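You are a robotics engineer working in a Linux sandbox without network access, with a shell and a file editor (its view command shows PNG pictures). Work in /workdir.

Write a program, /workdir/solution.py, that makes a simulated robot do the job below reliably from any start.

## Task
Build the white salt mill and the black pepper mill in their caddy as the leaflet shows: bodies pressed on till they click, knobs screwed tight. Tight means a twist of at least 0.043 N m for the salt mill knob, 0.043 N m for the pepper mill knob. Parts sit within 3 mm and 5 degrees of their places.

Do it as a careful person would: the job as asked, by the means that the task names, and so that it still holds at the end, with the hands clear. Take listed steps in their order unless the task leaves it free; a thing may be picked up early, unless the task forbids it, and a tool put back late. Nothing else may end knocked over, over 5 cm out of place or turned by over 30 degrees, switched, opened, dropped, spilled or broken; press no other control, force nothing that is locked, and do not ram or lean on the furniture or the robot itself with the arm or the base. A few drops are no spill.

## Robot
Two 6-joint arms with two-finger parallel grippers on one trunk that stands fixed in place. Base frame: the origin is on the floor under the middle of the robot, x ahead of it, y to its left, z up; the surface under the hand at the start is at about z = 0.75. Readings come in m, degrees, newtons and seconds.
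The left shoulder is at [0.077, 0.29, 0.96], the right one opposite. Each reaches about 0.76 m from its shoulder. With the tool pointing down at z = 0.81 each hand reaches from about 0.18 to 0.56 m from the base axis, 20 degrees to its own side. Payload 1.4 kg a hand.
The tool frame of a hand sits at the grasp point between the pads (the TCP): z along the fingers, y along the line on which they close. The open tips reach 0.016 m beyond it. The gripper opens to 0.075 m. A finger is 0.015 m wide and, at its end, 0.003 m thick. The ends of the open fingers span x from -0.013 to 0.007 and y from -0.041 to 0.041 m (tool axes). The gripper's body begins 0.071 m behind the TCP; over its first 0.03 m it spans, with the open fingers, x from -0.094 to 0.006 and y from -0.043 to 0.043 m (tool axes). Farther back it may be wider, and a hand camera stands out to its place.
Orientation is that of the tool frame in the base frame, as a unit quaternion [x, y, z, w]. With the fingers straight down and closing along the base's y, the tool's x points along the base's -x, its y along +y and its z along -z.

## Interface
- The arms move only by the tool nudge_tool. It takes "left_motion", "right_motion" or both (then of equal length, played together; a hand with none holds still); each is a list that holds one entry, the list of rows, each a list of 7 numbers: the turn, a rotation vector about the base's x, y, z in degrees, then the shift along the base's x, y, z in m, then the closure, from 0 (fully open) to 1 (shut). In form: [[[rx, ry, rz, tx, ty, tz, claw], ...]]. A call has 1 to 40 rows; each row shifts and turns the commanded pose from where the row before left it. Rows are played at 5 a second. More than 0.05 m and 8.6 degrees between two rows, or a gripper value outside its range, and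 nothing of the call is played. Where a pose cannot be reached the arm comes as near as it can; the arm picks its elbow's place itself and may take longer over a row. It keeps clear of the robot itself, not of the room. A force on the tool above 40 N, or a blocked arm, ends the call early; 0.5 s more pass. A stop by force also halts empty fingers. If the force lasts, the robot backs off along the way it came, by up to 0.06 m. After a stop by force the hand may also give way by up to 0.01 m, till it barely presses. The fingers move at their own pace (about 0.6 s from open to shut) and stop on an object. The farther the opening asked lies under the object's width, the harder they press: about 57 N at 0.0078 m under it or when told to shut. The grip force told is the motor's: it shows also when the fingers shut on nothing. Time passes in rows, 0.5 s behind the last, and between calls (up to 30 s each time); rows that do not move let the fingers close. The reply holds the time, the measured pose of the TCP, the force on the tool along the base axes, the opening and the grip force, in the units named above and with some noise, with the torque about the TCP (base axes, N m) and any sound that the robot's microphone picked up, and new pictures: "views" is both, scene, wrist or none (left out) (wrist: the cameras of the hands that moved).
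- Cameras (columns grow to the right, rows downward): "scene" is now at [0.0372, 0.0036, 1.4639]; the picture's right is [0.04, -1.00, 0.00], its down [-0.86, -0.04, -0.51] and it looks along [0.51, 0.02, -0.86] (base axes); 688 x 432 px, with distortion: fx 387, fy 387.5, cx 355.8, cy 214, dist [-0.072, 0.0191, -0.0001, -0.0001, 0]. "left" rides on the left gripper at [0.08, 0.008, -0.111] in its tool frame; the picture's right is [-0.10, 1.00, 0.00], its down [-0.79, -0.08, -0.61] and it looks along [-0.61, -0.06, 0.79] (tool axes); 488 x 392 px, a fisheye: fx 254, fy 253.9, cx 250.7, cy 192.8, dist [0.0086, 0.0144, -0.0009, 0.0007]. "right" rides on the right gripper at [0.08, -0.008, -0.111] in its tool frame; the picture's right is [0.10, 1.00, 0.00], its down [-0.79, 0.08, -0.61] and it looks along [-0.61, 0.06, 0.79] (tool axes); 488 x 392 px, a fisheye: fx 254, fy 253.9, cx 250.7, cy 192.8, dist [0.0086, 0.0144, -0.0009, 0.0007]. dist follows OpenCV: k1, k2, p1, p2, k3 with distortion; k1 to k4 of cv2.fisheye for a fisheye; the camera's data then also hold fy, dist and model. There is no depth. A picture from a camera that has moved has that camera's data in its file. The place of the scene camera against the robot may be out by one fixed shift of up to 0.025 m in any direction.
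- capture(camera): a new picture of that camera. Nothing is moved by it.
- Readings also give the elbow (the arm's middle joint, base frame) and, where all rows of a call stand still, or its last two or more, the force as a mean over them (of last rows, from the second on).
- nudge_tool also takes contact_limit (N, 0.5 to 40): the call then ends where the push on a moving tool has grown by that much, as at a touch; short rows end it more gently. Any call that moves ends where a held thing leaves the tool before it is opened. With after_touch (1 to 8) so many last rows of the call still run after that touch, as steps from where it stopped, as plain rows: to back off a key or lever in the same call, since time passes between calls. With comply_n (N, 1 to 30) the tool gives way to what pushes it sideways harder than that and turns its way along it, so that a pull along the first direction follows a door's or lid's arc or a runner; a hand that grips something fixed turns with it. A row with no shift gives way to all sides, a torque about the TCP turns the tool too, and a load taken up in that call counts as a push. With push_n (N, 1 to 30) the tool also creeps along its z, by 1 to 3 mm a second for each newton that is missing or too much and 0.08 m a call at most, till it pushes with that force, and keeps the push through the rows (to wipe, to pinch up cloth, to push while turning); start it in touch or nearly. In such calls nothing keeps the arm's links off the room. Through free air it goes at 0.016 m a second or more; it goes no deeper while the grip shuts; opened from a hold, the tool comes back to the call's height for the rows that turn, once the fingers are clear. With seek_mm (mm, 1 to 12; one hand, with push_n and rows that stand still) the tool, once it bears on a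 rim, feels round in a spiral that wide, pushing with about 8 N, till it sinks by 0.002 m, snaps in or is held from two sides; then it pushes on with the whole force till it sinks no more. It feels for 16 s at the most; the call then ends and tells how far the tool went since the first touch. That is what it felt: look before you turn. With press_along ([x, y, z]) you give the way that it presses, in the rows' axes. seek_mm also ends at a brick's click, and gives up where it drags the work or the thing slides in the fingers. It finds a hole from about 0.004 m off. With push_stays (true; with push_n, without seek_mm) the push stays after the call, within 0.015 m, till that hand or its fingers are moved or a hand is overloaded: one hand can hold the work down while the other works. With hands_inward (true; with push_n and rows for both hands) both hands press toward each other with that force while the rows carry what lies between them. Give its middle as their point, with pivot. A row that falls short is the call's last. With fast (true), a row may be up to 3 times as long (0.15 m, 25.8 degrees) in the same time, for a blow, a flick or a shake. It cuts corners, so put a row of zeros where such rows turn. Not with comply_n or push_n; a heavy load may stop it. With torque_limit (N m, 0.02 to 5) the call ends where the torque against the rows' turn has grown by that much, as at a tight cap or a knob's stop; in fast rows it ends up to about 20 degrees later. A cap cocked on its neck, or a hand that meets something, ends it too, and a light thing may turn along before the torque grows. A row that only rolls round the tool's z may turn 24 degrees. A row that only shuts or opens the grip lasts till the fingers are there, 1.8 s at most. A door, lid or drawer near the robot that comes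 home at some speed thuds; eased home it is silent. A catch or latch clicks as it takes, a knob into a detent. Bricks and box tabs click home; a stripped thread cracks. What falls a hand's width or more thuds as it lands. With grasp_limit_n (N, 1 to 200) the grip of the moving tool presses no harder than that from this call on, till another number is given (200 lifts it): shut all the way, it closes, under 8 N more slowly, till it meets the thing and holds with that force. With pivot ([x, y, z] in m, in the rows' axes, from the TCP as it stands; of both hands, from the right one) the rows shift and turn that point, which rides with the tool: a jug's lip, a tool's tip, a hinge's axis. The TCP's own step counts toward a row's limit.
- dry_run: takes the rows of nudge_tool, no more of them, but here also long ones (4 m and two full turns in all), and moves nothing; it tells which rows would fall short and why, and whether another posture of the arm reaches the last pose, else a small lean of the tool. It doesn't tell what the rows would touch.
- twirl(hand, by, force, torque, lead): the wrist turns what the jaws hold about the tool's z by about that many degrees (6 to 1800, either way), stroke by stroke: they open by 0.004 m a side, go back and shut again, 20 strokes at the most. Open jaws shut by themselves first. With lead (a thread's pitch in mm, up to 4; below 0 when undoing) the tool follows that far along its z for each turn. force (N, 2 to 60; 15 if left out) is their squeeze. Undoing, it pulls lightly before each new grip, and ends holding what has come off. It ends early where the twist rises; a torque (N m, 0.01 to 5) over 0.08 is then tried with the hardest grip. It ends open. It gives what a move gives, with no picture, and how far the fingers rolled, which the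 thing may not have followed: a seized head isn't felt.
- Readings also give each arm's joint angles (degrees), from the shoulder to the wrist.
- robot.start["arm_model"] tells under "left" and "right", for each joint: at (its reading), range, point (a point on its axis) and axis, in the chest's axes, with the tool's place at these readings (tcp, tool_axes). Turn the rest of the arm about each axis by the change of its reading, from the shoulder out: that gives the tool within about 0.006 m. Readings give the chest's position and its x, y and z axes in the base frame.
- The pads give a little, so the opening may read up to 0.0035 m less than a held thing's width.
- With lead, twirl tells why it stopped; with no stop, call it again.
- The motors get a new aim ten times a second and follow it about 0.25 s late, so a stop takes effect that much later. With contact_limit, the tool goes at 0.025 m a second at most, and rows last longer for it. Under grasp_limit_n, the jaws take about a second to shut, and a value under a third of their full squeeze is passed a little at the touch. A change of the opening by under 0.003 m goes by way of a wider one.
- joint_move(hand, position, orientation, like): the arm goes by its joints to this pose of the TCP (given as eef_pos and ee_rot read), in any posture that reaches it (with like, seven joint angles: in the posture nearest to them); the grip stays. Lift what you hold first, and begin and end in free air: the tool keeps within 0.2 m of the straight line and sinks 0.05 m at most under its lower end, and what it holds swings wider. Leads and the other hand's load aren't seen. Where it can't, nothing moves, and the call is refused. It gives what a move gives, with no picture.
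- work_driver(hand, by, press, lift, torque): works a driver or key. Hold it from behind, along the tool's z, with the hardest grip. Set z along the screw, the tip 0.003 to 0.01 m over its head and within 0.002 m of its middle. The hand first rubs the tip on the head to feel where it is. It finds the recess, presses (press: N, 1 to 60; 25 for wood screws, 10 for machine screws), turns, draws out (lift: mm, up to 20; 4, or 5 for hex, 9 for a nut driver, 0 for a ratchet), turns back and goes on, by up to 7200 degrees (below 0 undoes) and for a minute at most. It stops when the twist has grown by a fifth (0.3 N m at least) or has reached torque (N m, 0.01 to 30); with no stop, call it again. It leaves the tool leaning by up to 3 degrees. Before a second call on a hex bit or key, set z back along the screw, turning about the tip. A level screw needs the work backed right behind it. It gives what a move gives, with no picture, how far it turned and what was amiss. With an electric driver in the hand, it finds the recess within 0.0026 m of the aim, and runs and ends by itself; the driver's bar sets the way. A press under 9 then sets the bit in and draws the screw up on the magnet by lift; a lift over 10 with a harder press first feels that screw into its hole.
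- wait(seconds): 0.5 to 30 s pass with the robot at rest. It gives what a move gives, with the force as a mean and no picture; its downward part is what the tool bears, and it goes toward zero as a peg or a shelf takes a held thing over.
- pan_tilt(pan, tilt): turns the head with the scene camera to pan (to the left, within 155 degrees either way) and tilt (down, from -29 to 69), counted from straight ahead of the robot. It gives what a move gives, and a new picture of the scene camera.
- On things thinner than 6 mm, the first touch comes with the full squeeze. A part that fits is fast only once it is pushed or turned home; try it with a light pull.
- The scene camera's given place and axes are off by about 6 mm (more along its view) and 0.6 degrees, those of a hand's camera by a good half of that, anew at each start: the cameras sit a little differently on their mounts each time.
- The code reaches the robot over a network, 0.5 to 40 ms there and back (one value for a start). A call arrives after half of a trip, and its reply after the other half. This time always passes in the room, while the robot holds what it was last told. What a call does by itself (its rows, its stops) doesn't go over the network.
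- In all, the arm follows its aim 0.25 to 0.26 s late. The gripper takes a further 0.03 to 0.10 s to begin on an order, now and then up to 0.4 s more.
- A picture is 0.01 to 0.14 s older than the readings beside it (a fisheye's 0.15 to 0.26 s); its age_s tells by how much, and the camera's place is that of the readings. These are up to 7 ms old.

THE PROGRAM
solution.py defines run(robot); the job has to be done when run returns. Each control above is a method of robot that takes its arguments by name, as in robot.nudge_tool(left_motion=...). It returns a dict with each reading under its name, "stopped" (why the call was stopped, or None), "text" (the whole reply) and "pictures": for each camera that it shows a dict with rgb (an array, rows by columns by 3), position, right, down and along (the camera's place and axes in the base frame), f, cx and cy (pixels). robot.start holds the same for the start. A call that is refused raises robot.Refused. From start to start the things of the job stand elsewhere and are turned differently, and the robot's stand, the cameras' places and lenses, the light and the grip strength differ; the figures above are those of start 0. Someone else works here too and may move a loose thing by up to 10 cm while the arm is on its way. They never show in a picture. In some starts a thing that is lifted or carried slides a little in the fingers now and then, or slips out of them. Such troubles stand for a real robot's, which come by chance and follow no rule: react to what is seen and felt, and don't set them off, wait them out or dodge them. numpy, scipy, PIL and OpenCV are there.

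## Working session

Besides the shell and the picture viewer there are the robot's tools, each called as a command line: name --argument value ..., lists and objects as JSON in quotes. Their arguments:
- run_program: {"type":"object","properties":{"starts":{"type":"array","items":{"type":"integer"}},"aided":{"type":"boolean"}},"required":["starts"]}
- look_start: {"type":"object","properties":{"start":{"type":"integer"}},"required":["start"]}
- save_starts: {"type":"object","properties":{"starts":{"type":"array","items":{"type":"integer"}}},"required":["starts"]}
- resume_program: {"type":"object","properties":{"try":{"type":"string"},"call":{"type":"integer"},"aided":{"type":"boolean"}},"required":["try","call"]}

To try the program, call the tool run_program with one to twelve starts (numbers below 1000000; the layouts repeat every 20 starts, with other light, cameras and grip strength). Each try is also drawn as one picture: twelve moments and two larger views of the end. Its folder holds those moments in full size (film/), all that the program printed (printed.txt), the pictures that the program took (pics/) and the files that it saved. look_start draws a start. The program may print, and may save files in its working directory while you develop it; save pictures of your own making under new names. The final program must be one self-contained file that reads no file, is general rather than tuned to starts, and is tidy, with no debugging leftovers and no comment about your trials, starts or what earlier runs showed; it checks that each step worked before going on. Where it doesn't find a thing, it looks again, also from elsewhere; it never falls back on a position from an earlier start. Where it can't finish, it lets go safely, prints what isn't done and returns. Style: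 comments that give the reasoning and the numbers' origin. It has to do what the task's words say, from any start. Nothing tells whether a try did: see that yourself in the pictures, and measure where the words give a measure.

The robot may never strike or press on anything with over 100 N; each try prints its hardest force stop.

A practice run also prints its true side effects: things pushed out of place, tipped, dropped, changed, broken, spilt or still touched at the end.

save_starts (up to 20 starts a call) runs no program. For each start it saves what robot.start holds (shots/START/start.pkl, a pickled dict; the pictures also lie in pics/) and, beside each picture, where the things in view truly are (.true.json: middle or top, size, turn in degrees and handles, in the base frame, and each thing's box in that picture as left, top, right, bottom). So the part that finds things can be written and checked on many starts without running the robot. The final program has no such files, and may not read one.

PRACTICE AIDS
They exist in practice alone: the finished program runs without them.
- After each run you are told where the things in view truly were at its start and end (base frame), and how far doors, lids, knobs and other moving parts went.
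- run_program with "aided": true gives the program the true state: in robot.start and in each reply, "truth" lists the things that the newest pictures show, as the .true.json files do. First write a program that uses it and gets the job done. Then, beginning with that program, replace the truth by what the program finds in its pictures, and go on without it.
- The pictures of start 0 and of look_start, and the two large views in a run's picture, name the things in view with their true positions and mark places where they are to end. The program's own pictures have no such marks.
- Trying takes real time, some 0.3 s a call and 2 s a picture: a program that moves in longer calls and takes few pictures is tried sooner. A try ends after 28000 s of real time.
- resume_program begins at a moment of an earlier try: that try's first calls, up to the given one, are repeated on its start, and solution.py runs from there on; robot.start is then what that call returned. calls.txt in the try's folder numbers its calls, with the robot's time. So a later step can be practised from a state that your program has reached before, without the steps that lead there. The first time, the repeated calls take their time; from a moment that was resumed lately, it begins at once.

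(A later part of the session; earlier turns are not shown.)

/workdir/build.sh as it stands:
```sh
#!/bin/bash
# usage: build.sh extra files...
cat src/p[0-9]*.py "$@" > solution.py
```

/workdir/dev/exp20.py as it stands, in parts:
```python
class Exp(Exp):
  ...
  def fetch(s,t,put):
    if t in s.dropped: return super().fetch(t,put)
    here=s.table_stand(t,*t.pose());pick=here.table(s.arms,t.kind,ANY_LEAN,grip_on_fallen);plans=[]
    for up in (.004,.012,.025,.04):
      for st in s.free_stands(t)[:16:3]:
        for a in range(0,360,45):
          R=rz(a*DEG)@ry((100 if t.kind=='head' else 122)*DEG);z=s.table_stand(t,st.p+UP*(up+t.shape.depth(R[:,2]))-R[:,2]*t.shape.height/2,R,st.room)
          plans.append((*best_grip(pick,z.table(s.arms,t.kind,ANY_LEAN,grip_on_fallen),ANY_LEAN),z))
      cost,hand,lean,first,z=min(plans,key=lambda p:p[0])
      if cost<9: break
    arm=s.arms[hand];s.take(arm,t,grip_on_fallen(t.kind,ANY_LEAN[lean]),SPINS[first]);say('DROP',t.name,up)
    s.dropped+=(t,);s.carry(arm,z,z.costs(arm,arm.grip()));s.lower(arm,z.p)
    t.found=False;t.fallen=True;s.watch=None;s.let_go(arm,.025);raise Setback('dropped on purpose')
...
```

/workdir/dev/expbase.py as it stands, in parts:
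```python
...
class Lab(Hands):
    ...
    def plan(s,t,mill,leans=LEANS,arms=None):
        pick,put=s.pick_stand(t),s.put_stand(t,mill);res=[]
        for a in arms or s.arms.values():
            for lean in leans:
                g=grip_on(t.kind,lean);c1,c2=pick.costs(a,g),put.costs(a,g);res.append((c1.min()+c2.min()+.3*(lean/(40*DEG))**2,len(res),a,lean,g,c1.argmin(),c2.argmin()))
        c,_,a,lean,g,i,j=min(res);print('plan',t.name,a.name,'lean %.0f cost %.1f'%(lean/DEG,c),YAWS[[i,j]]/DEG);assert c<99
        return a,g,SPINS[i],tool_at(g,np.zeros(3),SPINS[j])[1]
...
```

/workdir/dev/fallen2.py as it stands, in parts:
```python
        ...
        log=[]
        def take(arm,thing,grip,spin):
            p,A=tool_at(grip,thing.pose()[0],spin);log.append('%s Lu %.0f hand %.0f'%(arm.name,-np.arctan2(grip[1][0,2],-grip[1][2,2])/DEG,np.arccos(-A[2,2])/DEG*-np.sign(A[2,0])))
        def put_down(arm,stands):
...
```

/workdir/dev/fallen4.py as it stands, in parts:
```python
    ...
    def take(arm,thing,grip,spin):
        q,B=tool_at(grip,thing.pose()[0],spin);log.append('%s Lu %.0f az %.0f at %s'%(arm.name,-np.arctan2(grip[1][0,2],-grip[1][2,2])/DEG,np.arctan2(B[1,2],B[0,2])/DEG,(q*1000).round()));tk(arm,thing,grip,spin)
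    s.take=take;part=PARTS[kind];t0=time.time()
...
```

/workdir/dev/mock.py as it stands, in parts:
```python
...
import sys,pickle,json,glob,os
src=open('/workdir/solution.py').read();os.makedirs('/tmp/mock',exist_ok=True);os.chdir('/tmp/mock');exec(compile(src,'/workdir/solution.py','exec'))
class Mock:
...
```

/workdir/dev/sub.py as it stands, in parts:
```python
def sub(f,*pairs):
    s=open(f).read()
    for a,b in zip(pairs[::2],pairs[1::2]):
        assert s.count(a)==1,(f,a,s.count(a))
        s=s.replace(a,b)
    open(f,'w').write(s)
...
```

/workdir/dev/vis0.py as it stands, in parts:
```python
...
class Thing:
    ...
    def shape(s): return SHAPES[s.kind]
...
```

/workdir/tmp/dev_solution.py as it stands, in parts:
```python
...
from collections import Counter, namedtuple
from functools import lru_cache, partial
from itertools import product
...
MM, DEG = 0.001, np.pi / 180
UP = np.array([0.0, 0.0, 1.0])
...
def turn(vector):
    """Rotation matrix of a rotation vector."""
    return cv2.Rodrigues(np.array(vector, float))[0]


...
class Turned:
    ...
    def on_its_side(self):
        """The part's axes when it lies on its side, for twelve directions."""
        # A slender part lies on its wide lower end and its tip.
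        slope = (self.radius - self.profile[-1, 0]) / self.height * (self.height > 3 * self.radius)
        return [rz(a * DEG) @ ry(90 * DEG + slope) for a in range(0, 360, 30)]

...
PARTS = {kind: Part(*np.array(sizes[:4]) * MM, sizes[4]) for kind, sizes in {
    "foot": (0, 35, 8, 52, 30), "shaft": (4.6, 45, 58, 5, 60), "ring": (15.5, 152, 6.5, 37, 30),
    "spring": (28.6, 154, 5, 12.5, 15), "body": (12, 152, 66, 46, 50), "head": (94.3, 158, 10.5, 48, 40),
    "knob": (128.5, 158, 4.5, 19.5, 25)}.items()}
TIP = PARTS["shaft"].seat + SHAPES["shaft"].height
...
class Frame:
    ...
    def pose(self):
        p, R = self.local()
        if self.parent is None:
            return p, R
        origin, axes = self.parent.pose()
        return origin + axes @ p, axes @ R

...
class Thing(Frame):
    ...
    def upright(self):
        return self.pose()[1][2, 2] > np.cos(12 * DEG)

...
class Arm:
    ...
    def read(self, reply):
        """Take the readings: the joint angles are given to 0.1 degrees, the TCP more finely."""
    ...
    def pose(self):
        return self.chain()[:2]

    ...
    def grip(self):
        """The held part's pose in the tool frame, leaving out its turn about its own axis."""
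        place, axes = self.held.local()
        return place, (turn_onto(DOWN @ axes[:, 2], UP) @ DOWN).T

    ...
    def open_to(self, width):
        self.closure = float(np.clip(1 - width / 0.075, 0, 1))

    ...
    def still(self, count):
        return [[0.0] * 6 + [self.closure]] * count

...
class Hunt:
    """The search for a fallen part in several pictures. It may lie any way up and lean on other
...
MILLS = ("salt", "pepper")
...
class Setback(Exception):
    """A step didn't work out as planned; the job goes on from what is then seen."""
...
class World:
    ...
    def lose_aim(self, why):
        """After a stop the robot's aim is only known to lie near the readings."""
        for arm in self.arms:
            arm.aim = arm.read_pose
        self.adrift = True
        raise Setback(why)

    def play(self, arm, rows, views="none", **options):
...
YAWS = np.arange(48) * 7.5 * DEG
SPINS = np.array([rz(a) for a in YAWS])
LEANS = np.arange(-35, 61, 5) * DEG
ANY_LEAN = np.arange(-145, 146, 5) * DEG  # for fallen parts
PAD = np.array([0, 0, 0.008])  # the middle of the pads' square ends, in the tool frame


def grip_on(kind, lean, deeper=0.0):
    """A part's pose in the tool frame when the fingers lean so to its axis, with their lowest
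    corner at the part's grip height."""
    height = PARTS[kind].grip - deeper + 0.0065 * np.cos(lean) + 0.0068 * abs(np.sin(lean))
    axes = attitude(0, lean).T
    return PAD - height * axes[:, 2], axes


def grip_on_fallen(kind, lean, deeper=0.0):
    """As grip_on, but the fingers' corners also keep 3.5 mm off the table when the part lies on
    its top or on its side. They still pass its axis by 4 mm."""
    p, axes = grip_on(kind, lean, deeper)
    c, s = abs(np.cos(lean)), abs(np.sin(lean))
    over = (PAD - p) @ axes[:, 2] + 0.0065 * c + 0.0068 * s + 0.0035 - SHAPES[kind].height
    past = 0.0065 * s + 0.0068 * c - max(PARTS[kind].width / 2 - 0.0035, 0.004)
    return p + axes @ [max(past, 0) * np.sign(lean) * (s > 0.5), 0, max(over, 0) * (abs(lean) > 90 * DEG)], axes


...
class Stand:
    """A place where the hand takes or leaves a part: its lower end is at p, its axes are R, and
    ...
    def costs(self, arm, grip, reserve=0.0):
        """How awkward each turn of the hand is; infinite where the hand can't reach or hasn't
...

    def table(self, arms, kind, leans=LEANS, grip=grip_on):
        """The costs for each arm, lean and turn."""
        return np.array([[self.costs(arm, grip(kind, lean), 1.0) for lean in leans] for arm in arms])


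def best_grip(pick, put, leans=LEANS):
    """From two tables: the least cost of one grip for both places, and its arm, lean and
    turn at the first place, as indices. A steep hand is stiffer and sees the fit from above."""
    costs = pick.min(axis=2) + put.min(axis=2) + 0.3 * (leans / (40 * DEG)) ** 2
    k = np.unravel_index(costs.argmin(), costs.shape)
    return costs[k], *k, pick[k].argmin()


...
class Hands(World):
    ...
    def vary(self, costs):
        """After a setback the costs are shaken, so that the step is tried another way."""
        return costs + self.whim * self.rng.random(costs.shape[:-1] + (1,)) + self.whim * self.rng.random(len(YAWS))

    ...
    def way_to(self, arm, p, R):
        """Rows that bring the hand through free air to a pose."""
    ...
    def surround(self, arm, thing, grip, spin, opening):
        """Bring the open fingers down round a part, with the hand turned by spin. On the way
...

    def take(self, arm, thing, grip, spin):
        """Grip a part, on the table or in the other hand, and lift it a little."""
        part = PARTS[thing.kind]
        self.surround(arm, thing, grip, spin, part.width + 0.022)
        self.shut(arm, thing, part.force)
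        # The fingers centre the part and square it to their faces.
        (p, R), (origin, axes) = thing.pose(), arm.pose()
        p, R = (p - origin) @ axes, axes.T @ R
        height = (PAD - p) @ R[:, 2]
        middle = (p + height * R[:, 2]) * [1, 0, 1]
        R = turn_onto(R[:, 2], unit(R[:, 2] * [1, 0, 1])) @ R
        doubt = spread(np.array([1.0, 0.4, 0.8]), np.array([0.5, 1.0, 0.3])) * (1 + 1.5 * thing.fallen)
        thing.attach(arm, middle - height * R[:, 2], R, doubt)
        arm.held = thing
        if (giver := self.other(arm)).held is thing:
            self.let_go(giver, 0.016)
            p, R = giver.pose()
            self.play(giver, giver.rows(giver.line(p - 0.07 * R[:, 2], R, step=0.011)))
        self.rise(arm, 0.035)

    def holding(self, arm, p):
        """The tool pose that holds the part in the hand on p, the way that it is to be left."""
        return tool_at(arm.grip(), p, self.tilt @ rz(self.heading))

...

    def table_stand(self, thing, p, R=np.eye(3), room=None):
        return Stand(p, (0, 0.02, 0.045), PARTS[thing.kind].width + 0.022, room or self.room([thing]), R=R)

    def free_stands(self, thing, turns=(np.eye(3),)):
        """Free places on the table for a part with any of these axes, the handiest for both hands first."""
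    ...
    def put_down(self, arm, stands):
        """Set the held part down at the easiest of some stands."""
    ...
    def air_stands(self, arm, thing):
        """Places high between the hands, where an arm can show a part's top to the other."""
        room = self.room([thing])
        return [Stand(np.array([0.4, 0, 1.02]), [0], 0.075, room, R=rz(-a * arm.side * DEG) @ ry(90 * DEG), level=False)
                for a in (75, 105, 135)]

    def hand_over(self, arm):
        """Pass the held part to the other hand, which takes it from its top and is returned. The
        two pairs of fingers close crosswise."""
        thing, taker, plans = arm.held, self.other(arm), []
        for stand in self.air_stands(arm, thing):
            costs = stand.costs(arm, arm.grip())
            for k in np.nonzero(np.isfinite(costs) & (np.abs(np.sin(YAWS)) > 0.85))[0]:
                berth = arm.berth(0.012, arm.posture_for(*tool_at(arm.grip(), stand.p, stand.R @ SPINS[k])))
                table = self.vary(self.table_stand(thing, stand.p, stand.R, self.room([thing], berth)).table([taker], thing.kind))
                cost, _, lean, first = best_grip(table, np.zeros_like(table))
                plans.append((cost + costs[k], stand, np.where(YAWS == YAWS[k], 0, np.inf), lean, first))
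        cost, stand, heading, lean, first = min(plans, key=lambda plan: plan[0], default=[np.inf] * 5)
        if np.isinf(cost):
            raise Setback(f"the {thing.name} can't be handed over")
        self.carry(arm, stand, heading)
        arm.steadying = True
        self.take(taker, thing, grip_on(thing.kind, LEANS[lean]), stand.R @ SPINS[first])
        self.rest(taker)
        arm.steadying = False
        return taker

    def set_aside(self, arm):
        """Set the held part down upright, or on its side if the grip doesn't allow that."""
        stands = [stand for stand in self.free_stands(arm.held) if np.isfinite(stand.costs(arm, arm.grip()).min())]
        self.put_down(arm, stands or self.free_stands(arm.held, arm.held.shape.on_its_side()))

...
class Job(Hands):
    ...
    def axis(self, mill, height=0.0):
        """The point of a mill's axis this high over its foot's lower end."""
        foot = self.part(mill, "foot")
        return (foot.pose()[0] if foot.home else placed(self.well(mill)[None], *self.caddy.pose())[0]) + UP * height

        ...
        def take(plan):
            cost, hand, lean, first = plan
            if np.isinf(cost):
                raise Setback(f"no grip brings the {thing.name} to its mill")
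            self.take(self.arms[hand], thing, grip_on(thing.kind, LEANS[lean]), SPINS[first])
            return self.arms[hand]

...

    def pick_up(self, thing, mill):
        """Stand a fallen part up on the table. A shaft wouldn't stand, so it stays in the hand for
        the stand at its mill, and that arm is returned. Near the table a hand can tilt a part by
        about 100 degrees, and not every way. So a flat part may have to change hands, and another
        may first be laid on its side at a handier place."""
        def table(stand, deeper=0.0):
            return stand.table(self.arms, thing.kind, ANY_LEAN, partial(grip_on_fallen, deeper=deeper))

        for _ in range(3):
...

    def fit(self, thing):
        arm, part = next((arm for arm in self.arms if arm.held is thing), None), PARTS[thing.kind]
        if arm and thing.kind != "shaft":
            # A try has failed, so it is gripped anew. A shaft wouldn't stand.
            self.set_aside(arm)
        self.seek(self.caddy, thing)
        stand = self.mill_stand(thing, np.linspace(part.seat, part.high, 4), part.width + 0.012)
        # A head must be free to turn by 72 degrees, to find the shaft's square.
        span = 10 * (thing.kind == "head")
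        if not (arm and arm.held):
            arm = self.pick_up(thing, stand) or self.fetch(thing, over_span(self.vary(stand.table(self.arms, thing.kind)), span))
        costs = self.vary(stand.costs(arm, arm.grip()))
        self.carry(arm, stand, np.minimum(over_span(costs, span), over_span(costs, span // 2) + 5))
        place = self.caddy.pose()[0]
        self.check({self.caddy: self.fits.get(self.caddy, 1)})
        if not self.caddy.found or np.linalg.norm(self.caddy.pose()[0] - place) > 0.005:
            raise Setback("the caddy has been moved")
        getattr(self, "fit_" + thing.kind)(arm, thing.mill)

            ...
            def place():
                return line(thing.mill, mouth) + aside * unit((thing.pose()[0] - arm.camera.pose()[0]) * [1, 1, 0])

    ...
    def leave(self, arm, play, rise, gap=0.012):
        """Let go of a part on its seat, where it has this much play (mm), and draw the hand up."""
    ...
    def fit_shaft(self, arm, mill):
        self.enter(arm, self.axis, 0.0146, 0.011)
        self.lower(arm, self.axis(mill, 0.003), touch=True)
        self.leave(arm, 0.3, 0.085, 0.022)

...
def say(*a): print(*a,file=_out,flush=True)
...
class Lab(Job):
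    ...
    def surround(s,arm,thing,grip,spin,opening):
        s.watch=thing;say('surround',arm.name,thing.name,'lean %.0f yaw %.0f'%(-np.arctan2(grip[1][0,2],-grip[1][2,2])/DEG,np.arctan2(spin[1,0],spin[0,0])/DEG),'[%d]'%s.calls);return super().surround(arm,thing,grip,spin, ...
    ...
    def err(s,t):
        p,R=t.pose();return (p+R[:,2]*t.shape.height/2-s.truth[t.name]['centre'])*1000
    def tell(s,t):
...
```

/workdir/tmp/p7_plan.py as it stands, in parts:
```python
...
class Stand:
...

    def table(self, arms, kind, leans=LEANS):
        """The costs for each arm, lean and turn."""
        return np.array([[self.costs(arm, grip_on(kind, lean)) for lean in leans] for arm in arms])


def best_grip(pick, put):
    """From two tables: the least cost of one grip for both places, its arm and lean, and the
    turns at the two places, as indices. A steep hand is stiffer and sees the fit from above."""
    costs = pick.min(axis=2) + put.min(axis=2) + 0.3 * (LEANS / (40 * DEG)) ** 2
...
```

```bash
cd /workdir; export OMP_NUM_THREADS=1; python3 - <<'E'
exec(open('dev/sub.py').read())
sub('src/p1_kin.py','from functools import lru_cache, partial','from functools import lru_cache')
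sub('src/p7_plan.py','''    def table(self, arms, kind, leans=LEANS, grip=grip_on):
        """The costs for each arm, lean and turn."""
        return np.array([[self.costs(arm, grip(kind, lean), 1.0) for lean in leans] for arm in arms])
''','''    def table(self, arms, kind, leans=LEANS):
        """The costs for each arm, lean and turn."""
        return np.array([[self.costs(arm, grip_on(kind, lean), 1.0) for lean in leans] for arm in arms])

    def full_table(self, arms, kind, deeper=0.0, reserve=1.0):
        """The same for all grips on a fallen part."""
        return np.array([[self.costs(arm, grip_on_fallen(kind, lean, deeper), reserve) for lean in ANY_LEAN] for arm in arms])
''','''def grip_on_fallen(kind, lean, deeper=0.0):''','''def grip_on_fallen(kind, lean, deeper):''',
'''ANY_LEAN = np.arange(-145, 146, 5) * DEG  # for fallen parts
''','''ANY_LEAN = np.arange(-145, 146, 5) * DEG  # for fallen parts
# The turns at which the fingers grip a lying part from above and below.
CROSSWISE = np.abs(np.sin(YAWS)) > 0.85
''')
sub('src/p8_hands.py','''    def take(self, arm, thing, grip, spin):
        """Grip a part, on the table or in the other hand, and lift it a little."""
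        part = PARTS[thing.kind]
        self.surround(arm, thing, grip, spin, part.width + 0.022)
''','''    def take(self, arm, thing, grip, spin, gap=0.022):
        """Grip a part, on the table or in the other hand, and lift it a little."""
        part = PARTS[thing.kind]
        self.surround(arm, thing, grip, spin, part.width + gap)
''','''    def table_stand(self, thing, p, R=np.eye(3), room=None):
        return Stand(p, (0, 0.02, 0.045), PARTS[thing.kind].width + 0.022, room''','''    def table_stand(self, thing, p, R=np.eye(3), room=None, gap=0.022):
        return Stand(p, (0, 0.02, 0.045), PARTS[thing.kind].width + gap, room''',
'''(np.abs(np.sin(YAWS)) > 0.85))[0]''','''CROSSWISE)[0]''')
between('src/p9_job.py','    def pick_up(','    def fit(self','''    def reach_fallen(self, thing):
        """The costs of the grips on a fallen part; how much deeper than usual they are, and how much
        wider than the part the fingers open. Among other things they grip where there is room."""
        room, ways = self.room([thing]), []
        for deeper, gap in product((0, 15, 30, -15, -30, -45, -60) if thing.kind == "shaft" else (0, -3), (22, 10)):
            table = self.table_stand(thing, *thing.pose(), room, gap * MM).full_table(self.arms, thing.kind, deeper * MM, 0)
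            ways.append((table.min() + 0.1 * abs(deeper) ** 0.5 + (deeper != 0) + (gap < 22), self.vary(table), deeper * MM, gap * MM))
        return min(ways, key=lambda way: way[0])[1:]

    def pick_up(self, thing, mill):
        """Stand a fallen part up on the table. A shaft wouldn't stand, so it stays in the hand for
        the stand at its mill, and that arm is returned. Near the table a hand can tilt a part by
        about 100 degrees, and not every way. So a flat part may have to change hands, and another
        may first be laid on its side at a handier place."""
        def table(stand, arms=self.arms):
            return stand.full_table(arms, thing.kind, deeper)

        for _ in range(3):
            if thing.upright():
                return None
            pick, deeper, gap = self.reach_fallen(thing)
            ends = {stand: table(stand) for stand in ([mill] if thing.kind == "shaft" else self.free_stands(thing)[::2])}
            plans = [(*best_grip(pick, put, ANY_LEAN), stand) for stand, put in ends.items()]
            awkward = min(plan[0] for plan in plans) > pick.min() + 5
            if awkward and thing.kind in ("foot", "ring", "head"):
                air = np.vstack([np.min([table(stand, [arm]) for stand in self.air_stands(arm, thing)], axis=0) for arm in self.arms])
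                plans = [(*best_grip(pick, air[..., CROSSWISE], ANY_LEAN), None)]
            elif awkward:
                for stand in self.free_stands(thing, thing.shape.on_its_side()):
                    between = table(stand)
                    cost, *plan = best_grip(pick, between, ANY_LEAN)
                    plans.append((cost + min(best_grip(between, put, ANY_LEAN)[0] for put in ends.values()), *plan, stand))
            cost, hand, lean, first, stand = min(plans, key=lambda plan: plan[0])
            if np.isinf(cost):
                raise Setback(f"no grip picks the {thing.name} up")
            arm = self.arms[hand]
            self.take(arm, thing, grip_on_fallen(thing.kind, ANY_LEAN[lean], deeper), thing.pose()[1] @ SPINS[first], gap)
            if stand is mill:
                return arm
            if stand:
                self.put_down(arm, [stand])
            else:
                self.set_aside(self.hand_over(arm))
        raise Setback(f"the {thing.name} doesn't get upright")

''')
sub('src/p9_job.py','''        self.leave(arm, 0.3, 0.085, 0.022)''','''        self.leave(arm, 0.3, self.axis(mill, TIP + 0.024)[2] - arm.pose()[0][2], 0.022)''')
sub('dev/fallen4.py','def take(arm,thing,grip,spin):','def take(arm,thing,grip,spin,gap=.022):','tk(arm,thing,grip,spin)','log.append("gap %.0f"%(gap*1000));tk(arm,thing,grip,spin,gap)')
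sub('dev/fallen2.py','def take(arm,thing,grip,spin):\n','def take(arm,thing,grip,spin,gap=.022):\n            log.append("gap %.0f h %.0f"%(gap*1000,(PAD-grip[0])@grip[1][:,2]*1000))\n')
sub('dev/exp20.py','here.table(s.arms,t.kind,ANY_LEAN,grip_on_fallen)','here.full_table(s.arms,t.kind)','z.table(s.arms,t.kind,ANY_LEAN,grip_on_fallen)','z.full_table(s.arms,t.kind)','grip_on_fallen(t.kind,ANY_LEAN[lean])','grip_on_fallen(t.kind,ANY_LEAN[lean],0)','(.004,.012,.025,.04)','(.004,.012) if t.kind=="head" else (.06,.08,.1)','else 122)','else 135)')
E
cat src/p[0-9]*.py dev/lab.py > tmp/dev_solution.py; (python3 dev/fallen4.py 102 shaft 10; python3 dev/fallen2.py 120 121 122) > tmp/o1.txt 2>&1 & python3 dev/fallen2.py 123 124 125 126 > tmp/o2.txt 2>&1; wait; cut -c1-200 tmp/o1.txt tmp/o2.txt
```

```text
102 salt shaft [672. 123. 757.] az 246 FAIL no grip picks the salt shaft up calls 4 1s
102 pepper shaft [561.  35. 757.] az 87 left Lu -55 az -83 at [560.  41. 769.] gap 22 calls 11 2s
102 salt shaft [554.   8. 757.] az 85 left Lu -45 az -95 at [554.  15. 768.] gap 22 calls 11 2s
102 pepper shaft [611. -75. 757.] az 237 right Lu -55 az 57 at [608. -79. 769.] gap 10 calls 11 1s
102 salt shaft [569.  50. 757.] az 106 left Lu -50 az -66 at [566.  56. 768.] gap 10 calls 11 2s
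102 pepper shaft [640. -54. 757.] az 321 left Lu 135 az -39 at [606. -26. 771.] gap 22 left Lu 70 az 120 at [372. 172. 769.] gap 22 DOWN calls 21 5s
102 salt shaft [608. 167. 757.] az 18 left Lu 115 az -0 at [600. 166. 770.] gap 22 left Lu 70 az 180 at [338. 175. 769.] gap 22 DOWN calls 21 4s
102 pepper shaft [ 549. -126.  757.] az 47 right Lu 110 az 47 at [ 564. -109.  768.] gap 22 right Lu 60 az 180 at [ 305. -210.  769.] gap 22 DOWN calls 21 4s
102 salt shaft [545. -43. 757.] az 90 right Lu -110 az 114 at [546. -49. 770.] gap 10 right Lu -50 az 38 at [ 435. -215.  768.] gap 22 DOWN calls 21 4s
102 pepper shaft [582. -25. 757.] az 96 left Lu -50 az -76 at [580. -19. 768.] gap 22 calls 11 2s
120 salt shaft 17 [621. 114. 819.] gap 22 h 67 left Lu 50 hand 35 1s
120 salt head 180 [457. 307. 768.] gap 22 h 11 left Lu -135 hand 48 HANDOVER 3s
120 pepper shaft 91 [548.  17. 773.] gap 22 h 37 right Lu -45 hand 45 1s
120 salt body 91 [354. 153. 775.] gap 22 h 75 left Lu -55 hand 39 -> up 2s
121 salt foot 17 [450. -60. 767.] gap 22 h 14 right Lu -0 hand -13 -> up 3s
121 salt head 35 [ 559. -158.  774.] gap 22 h 19 right Lu -25 hand 16 -> up 2s
121 pepper shaft 21 [ 606. -226.  819.] gap 22 h 67 right Lu 45 hand 25 1s
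121 pepper ring 180 [464. -97. 757.] gap 22 h 1 right Lu -145 hand 41 HANDOVER 3s
121 salt body 91 [452. 108. 776.] gap 22 h 75 left Lu -45 hand 46 -> up 2s
121 pepper body 91 [ 669. -489.  776.] gap 22 h 75 right Lu -40 hand 49 -> up 2s
122 salt shaft 86 [511.  63. 764.] gap 22 h 37 right Lu -45 hand 42 1s
122 salt head 180 [389.  -7. 767.] gap 22 h 11 left Lu -135 hand 47 HANDOVER 3s
122 pepper head 156 [ 544. -122.  771.] FAIL no grip picks the pepper head up 2s
122 salt body 91 [373. 297. 774.] gap 22 h 75 left Lu -60 hand 33 -> up 2s
122 pepper body 91 [291. -55. 774.] gap 22 h 75 right Lu -60 hand 32 -> up 2s
123 salt shaft 94 [419. -78. 757.] gap 22 h 34 right Lu -95 hand 7 -> side gap 22 h 67 right Lu 60 hand -34 3s
123 pepper shaft 82 [ 519. -194.  768.] gap 22 h 67 right Lu -55 hand 29 1s
123 pepper ring 47 [ 463. -258.  767.] gap 22 h 15 right Lu -15 hand 30 -> up 2s
123 pepper head 180 [456.  73. 767.] gap 22 h 11 left Lu -135 hand 48 HANDOVER 3s
123 pepper body 91 [ 438. -314.  775.] gap 22 h 75 right Lu -45 hand 47 -> up 2s
123 pepper knob 88 [ 514. -303.  764.] FAIL no grip picks the pepper knob up 2s
124 salt head 180 [663.  90. 767.] gap 22 h 11 left Lu -135 hand 46 HANDOVER 3s
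124 pepper shaft 91 [305. -58. 771.] gap 22 h 112 right Lu -60 hand 31 1s
124 pepper head 180 [ 490. -209.  767.] gap 22 h 11 left Lu -135 hand 47 HANDOVER 3s
124 salt body 91 [460. 324. 775.] gap 22 h 75 left Lu -45 hand 47 -> up 2s
125 pepper shaft 89 [545. -28. 764.] gap 22 h 37 right Lu -45 hand 42 1s
125 pepper ring 29 [ 537. -155.  762.] gap 22 h 15 right Lu 15 hand 42 -> up 3s
125 pepper head 180 [ 454. -192.  767.] gap 22 h 11 left Lu -135 hand 43 HANDOVER 3s
125 salt body 91 [366. 125. 775.] gap 22 h 75 left Lu -35 hand 56 -> up 2s
126 salt shaft 94 [475.  38. 757.] gap 22 h 67 left Lu -45 hand 50 1s
126 pepper head 180 [ 682. -133.  766.] gap 22 h 10 right Lu -140 hand 47 HANDOVER 3s
126 salt body 96 [479. 130. 788.] gap 22 h 75 right Lu -35 hand 58 -> up 2s
```

```bash
cd /workdir; cat > dev/exp21.py <<'E'

class Exp(Lab):
  """the whole job; one part of each kind is dropped from its carry"""
  dropped=()
  def carry(s,arm,stand,costs):
    t=arm.held;rng=np.random.default_rng(int(abs(s.robot.start['left_eef_pos'][0])*1e4)+len(t.kind)*7+ord(t.kind[0]))
    if t in s.dropped or stand.own is None or t.mill!=MILLS[rng.integers(2)] and t.kind!='head': return super().carry(arm,stand,costs)
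    s.tilt,s.heading=stand.R,YAWS[costs.argmin()]
    rows=s.way_to(arm,*s.holding(arm,stand.p+UP*stand.rises.max()));k=int(rng.uniform(.1,.55)*len(rows));rows=rows[:k+2]
    arm.open_to(arm.opening+.008)
    for row in rows[k:]: row[6]=arm.closure
    say('DROP',t.name,'row',k,'z %.0f'%((t.pose()[0][2]-.75+sum(r[5] for r in rows[:k]))*1000))
    arm.held=None;t.found=False;t.fallen=True;s.dropped+=(t,);s.watch=None
    s.play(arm,rows+arm.still(2));s.lose_aim('dropped on purpose')
  def hunt(s,t):
    say('hunt',t.name,s.calls);t0=time.process_time();super().hunt(t);say(' hunted cpu %.0f'%(time.process_time()-t0),t.found)
  def lay(s,t,m,a):
    super().lay(t,m,a);u=s.truth.get(t.name)
    say('LAY',s.calls,t.name,m*1000,'tilt %.0f'%(np.arccos(a[2])/DEG),'az %.0f'%(np.arctan2(a[1],a[0])/DEG),'| true',u and (u['tilt'],u['yaw']-90,s.calls-u['call']),u and (m-u['centre'])*1000)
  def put_down(s,arm,stands):
    t=arm.held;super().put_down(arm,stands);u=s.truth[t.name];say('PUT',t.name,'meant %.0f'%(np.arccos(t.R[2,2])/DEG),'true',u['tilt'],s.calls-u['call'],s.err(t))
  def hand_over(s,arm):
    say('hand_over',arm.name,s.calls);t=arm.held;r=super().hand_over(arm);say(' handed',s.calls,s.tell(t));return r
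_best=Hunt.best
def _b(s,p,c):
    r=_best(s,p,c);say('  merit %.2f of %d places, %d views'%(r[0],len(p),len(s.charts)));return r
Hunt.best=_b
E
./build.sh dev/lab.py dev/exp21.py; cat src/p[0-9]*.py dev/lab.py > tmp/dev_solution.py; sed 's#/workdir/solution.py#/workdir/tmp/dev_solution.py#g' dev/mock.py > dev/mock2.py; export OMP_NUM_THREADS=1; (nohup python3 dev/mock2.py -f $(seq 100 119) > tmp/mock_new.txt 2>&1 &)
```

```text
(no output)
```

run_program --starts '[133,141,150]' --aided true

```text
start 133: the program ran to its end; ended at 1273 s after 504 calls; force stops 0; side effects: none; picture: runs/033_start133/film.png
truly, at the start (base frame, m): mill caddy middle [0.532, 0.145, 0.759], turned -102.0 degrees; salt mill foot middle [0.432, 0.373, 0.759], turned 4.0 degrees; salt grinder shaft middle [0.635, 0.048, 0.819], turned -90.0 degrees; salt grinder ring middle [0.338, 0.244, 0.757], turned 49.0 degrees; mill spring middle [0.593, 0.264, 0.758], turned 107.0 degrees; salt mill head middle [0.659, 0.284, 0.767], turned -3.0 degrees; pepper mill foot middle [0.528, -0.004, 0.759], turned 70.0 degrees; pepper grinder shaft middle [0.635, -0.012, 0.819], turned -90.0 degrees; pepper grinder ring middle [0.529, -0.169, 0.757], turned 36.0 degrees; mill spring middle [0.525, -0.334, 0.758], turned 147.0 degrees; pepper mill head middle [0.66, 0.164, 0.767], turned 120.0 degrees; salt mill body middle [0.345, 0.12, 0.794], turned -121.0 degrees; salt mill knob middle [0.427, 0.034, 0.758], turned 88.0 degrees; pepper mill body middle [0.607, -0.187, 0.794], turned -51.0 degrees; pepper mill knob middle [0.419, -0.082, 0.758], turned -71.0 degrees; juicer jug middle [0.554, -0.523, 0.78], turned -174.0 degrees
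truly, at the end (base frame, m): mill caddy middle [0.532, 0.145, 0.759], turned -102.0 degrees; salt mill foot middle [0.544, 0.187, 0.77], turned 16.0 degrees; salt mill head middle [0.544, 0.187, 0.872], turned 21.0 degrees; pepper mill foot middle [0.527, 0.102, 0.77], turned 68.0 degrees; pepper grinder shaft middle [0.527, 0.102, 0.832], turned -123.0 degrees; pepper mill head middle [0.727, 0.014, 0.767], turned 35.0 degrees; salt mill body middle [0.544, 0.187, 0.817], turned -69.0 degrees; salt mill knob middle [0.427, 0.034, 0.758], turned 88.0 degrees; pepper mill body middle [0.527, 0.102, 0.817], turned -30.0 degrees; pepper mill knob middle [0.419, -0.082, 0.758], turned -71.0 degrees
SETBACK 20 Trying to fit the salt foot: dropped on purpose.
SETBACK 59 Trying to fit the pepper foot: the hand doesn't get to the pepper foot.
SETBACK 100 Trying to fit the pepper shaft: dropped on purpose.
SETBACK 149 Trying to fit the salt ring: dropped on purpose.
SETBACK 233 Trying to fit the pepper spring: dropped on purpose.
SETBACK 263 Trying to fit the salt body: dropped on purpose.
SETBACK 329 Trying to fit the salt head: dropped on purpose.
SETBACK 400 Trying to fit the pepper head: dropped on purpose.
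SETBACK 414 Trying to fit the pepper head: no grip brings the pepper head to its mill.
SETBACK 436 Trying to fit the pepper head: no grip brings the pepper head to its mill.
SETBACK 458 Trying to fit the pepper head: no grip brings the pepper head to its mill.
SETBACK 480 Trying to fit the pepper head: no grip brings the pepper head to its mill.
SETBACK 502 Trying to fit the pepper head: no grip brings the pepper head to its mill.
Not done: fit the pepper head; fit the salt knob; fit the pepper knob; screw down the salt knob; screw down the pepper knob; tighten the salt knob; tighten the pepper knob.

start 141: the program ran to its end; ended at 2064 s after 848 calls; force stops 0; side effects: none; picture: runs/033_start141/film.png
truly, at the start (base frame, m): mill caddy middle [0.34, -0.107, 0.759], turned 167.0 degrees; salt mill foot middle [0.49, -0.027, 0.759], turned -98.0 degrees; salt grinder shaft middle [0.601, -0.163, 0.819], turned -107.0 degrees; salt grinder ring middle [0.37, 0.253, 0.757], turned -171.0 degrees; mill spring middle [0.383, -0.014, 0.758], turned -125.0 degrees; salt mill head middle [0.593, 0.054, 0.767], turned 131.0 degrees; pepper mill foot middle [0.363, -0.42, 0.759], turned -158.0 degrees; pepper grinder shaft middle [0.583, -0.22, 0.819], turned -107.0 degrees; pepper grinder ring middle [0.57, -0.051, 0.757], turned 27.0 degrees; mill spring middle [0.389, -0.212, 0.758], turned -160.0 degrees; pepper mill head middle [0.484, -0.355, 0.767], turned 155.0 degrees; salt mill body middle [0.475, 0.333, 0.794], turned -19.0 degrees; salt mill knob middle [0.66, 0.179, 0.758], turned -106.0 degrees; pepper mill body middle [0.486, -0.267, 0.794], turned -77.0 degrees; pepper mill knob middle [0.56, -0.397, 0.758], turned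 15.0 degrees; shaft holder middle [0.592, -0.192, 0.756], turned -107.0 degrees
truly, at the end (base frame, m): mill caddy middle [0.34, -0.107, 0.759], turned 167.0 degrees; salt mill foot middle [0.38, -0.121, 0.77], turned -115.0 degrees; salt mill head middle [0.38, -0.121, 0.872], turned 45.0 degrees; pepper mill foot middle [0.297, -0.102, 0.77], turned -37.0 degrees; pepper mill head middle [0.297, -0.102, 0.872], turned -120.0 degrees; salt mill body middle [0.38, -0.121, 0.817], turned -174.0 degrees; salt mill knob middle [0.38, -0.121, 0.898], turned 155.0 degrees; pepper mill body middle [0.297, -0.102, 0.817], turned -25.0 degrees; pepper mill knob middle [0.297, -0.102, 0.898], turned 55.0 degrees
SETBACK 34 Trying to fit the pepper foot: dropped on purpose.
SETBACK 85 Trying to fit the pepper shaft: dropped on purpose.
SETBACK 105 Trying to fit the pepper shaft: the pepper shaft slipped out of the fingers.
SETBACK 106 Trying to fit the pepper shaft: stopped in row 1 (left hand): the held thing left the tool; the commanded pose is now the measured one.
SETBACK 131 Trying to fit the pepper shaft: no grip picks the pepper shaft up.
SETBACK 200 Trying to fit the pepper ring: dropped on purpose.
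SETBACK 266 Trying to fit the salt spring: dropped on purpose.
SETBACK 331 Trying to fit the salt body: dropped on purpose.
SETBACK 399 Trying to fit the salt head: dropped on purpose.
SETBACK 454 Trying to fit the pepper head: dropped on purpose.
SETBACK 510 Trying to fit the salt knob: dropped on purpose.
The salt knob took a twist of 0.14 N m.
The pepper knob took a twist of 0.10 N m.
Both mills are built, and their knobs are tight.

start 150: the program ran to its end; ended at 2014 s after 807 calls; force stops 0; side effects: none; picture: runs/033_start150/film.png
truly, at the start (base frame, m): mill caddy middle [0.371, -0.117, 0.759], turned -101.0 degrees; salt mill foot middle [0.656, 0.0, 0.759], turned 146.0 degrees; salt grinder shaft middle [0.655, -0.09, 0.819], turned -77.0 degrees; salt grinder ring middle [0.515, 0.252, 0.757], turned -31.0 degrees; mill spring middle [0.539, 0.139, 0.758], turned 174.0 degrees; salt mill head middle [0.64, 0.187, 0.767], turned 74.0 degrees; pepper mill foot middle [0.45, -0.366, 0.759], turned 105.0 degrees; pepper grinder shaft middle [0.668, -0.149, 0.819], turned -77.0 degrees; pepper grinder ring middle [0.501, -0.091, 0.757], turned 174.0 degrees; mill spring middle [0.51, -0.191, 0.758], turned -66.0 degrees; pepper mill head middle [0.514, -0.517, 0.767], turned 34.0 degrees; salt mill body middle [0.48, 0.004, 0.794], turned 74.0 degrees; salt mill knob middle [0.493, 0.168, 0.758], turned -154.0 degrees; pepper mill body middle [0.586, -0.413, 0.794], turned 82.0 degrees; pepper mill knob middle [0.579, -0.218, 0.758], turned 93.0 degrees; juicer jug middle [0.554, -0.673, 0.78], turned -174.0 degrees
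truly, at the end (base frame, m): mill caddy middle [0.371, -0.117, 0.759], turned -101.0 degrees; salt mill foot middle [0.383, -0.076, 0.77], turned 142.0 degrees; salt mill head middle [0.383, -0.077, 0.872], turned -59.0 degrees; pepper mill foot middle [0.366, -0.16, 0.77], turned 132.0 degrees; pepper mill head middle [0.366, -0.161, 0.872], turned 111.0 degrees; salt mill body middle [0.383, -0.076, 0.817], turned 79.0 degrees; salt mill knob middle [0.383, -0.077, 0.898], turned 148.0 degrees; pepper mill body middle [0.366, -0.16, 0.817], turned -88.0 degrees; pepper mill knob middle [0.366, -0.161, 0.898], turned 121.0 degrees
SETBACK 24 Trying to fit the salt foot: the fingers didn't close on the salt foot.
SETBACK 34 Trying to fit the salt foot: dropped on purpose.
SETBACK 116 Trying to fit the pepper shaft: dropped on purpose.
SETBACK 154 Trying to fit the salt ring: dropped on purpose.
SETBACK 258 Trying to fit the pepper spring: dropped on purpose.
SETBACK 303 Trying to fit the pepper body: dropped on purpose.
SETBACK 374 Trying to fit the salt head: dropped on purpose.
SETBACK 441 Trying to fit the pepper head: dropped on purpose.
SETBACK 537 Trying to fit the pepper knob: dropped on purpose.
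The salt knob took a twist of 0.12 N m.
The pepper knob took a twist of 0.14 N m.
Both mills are built, and their knobs are tight.
```

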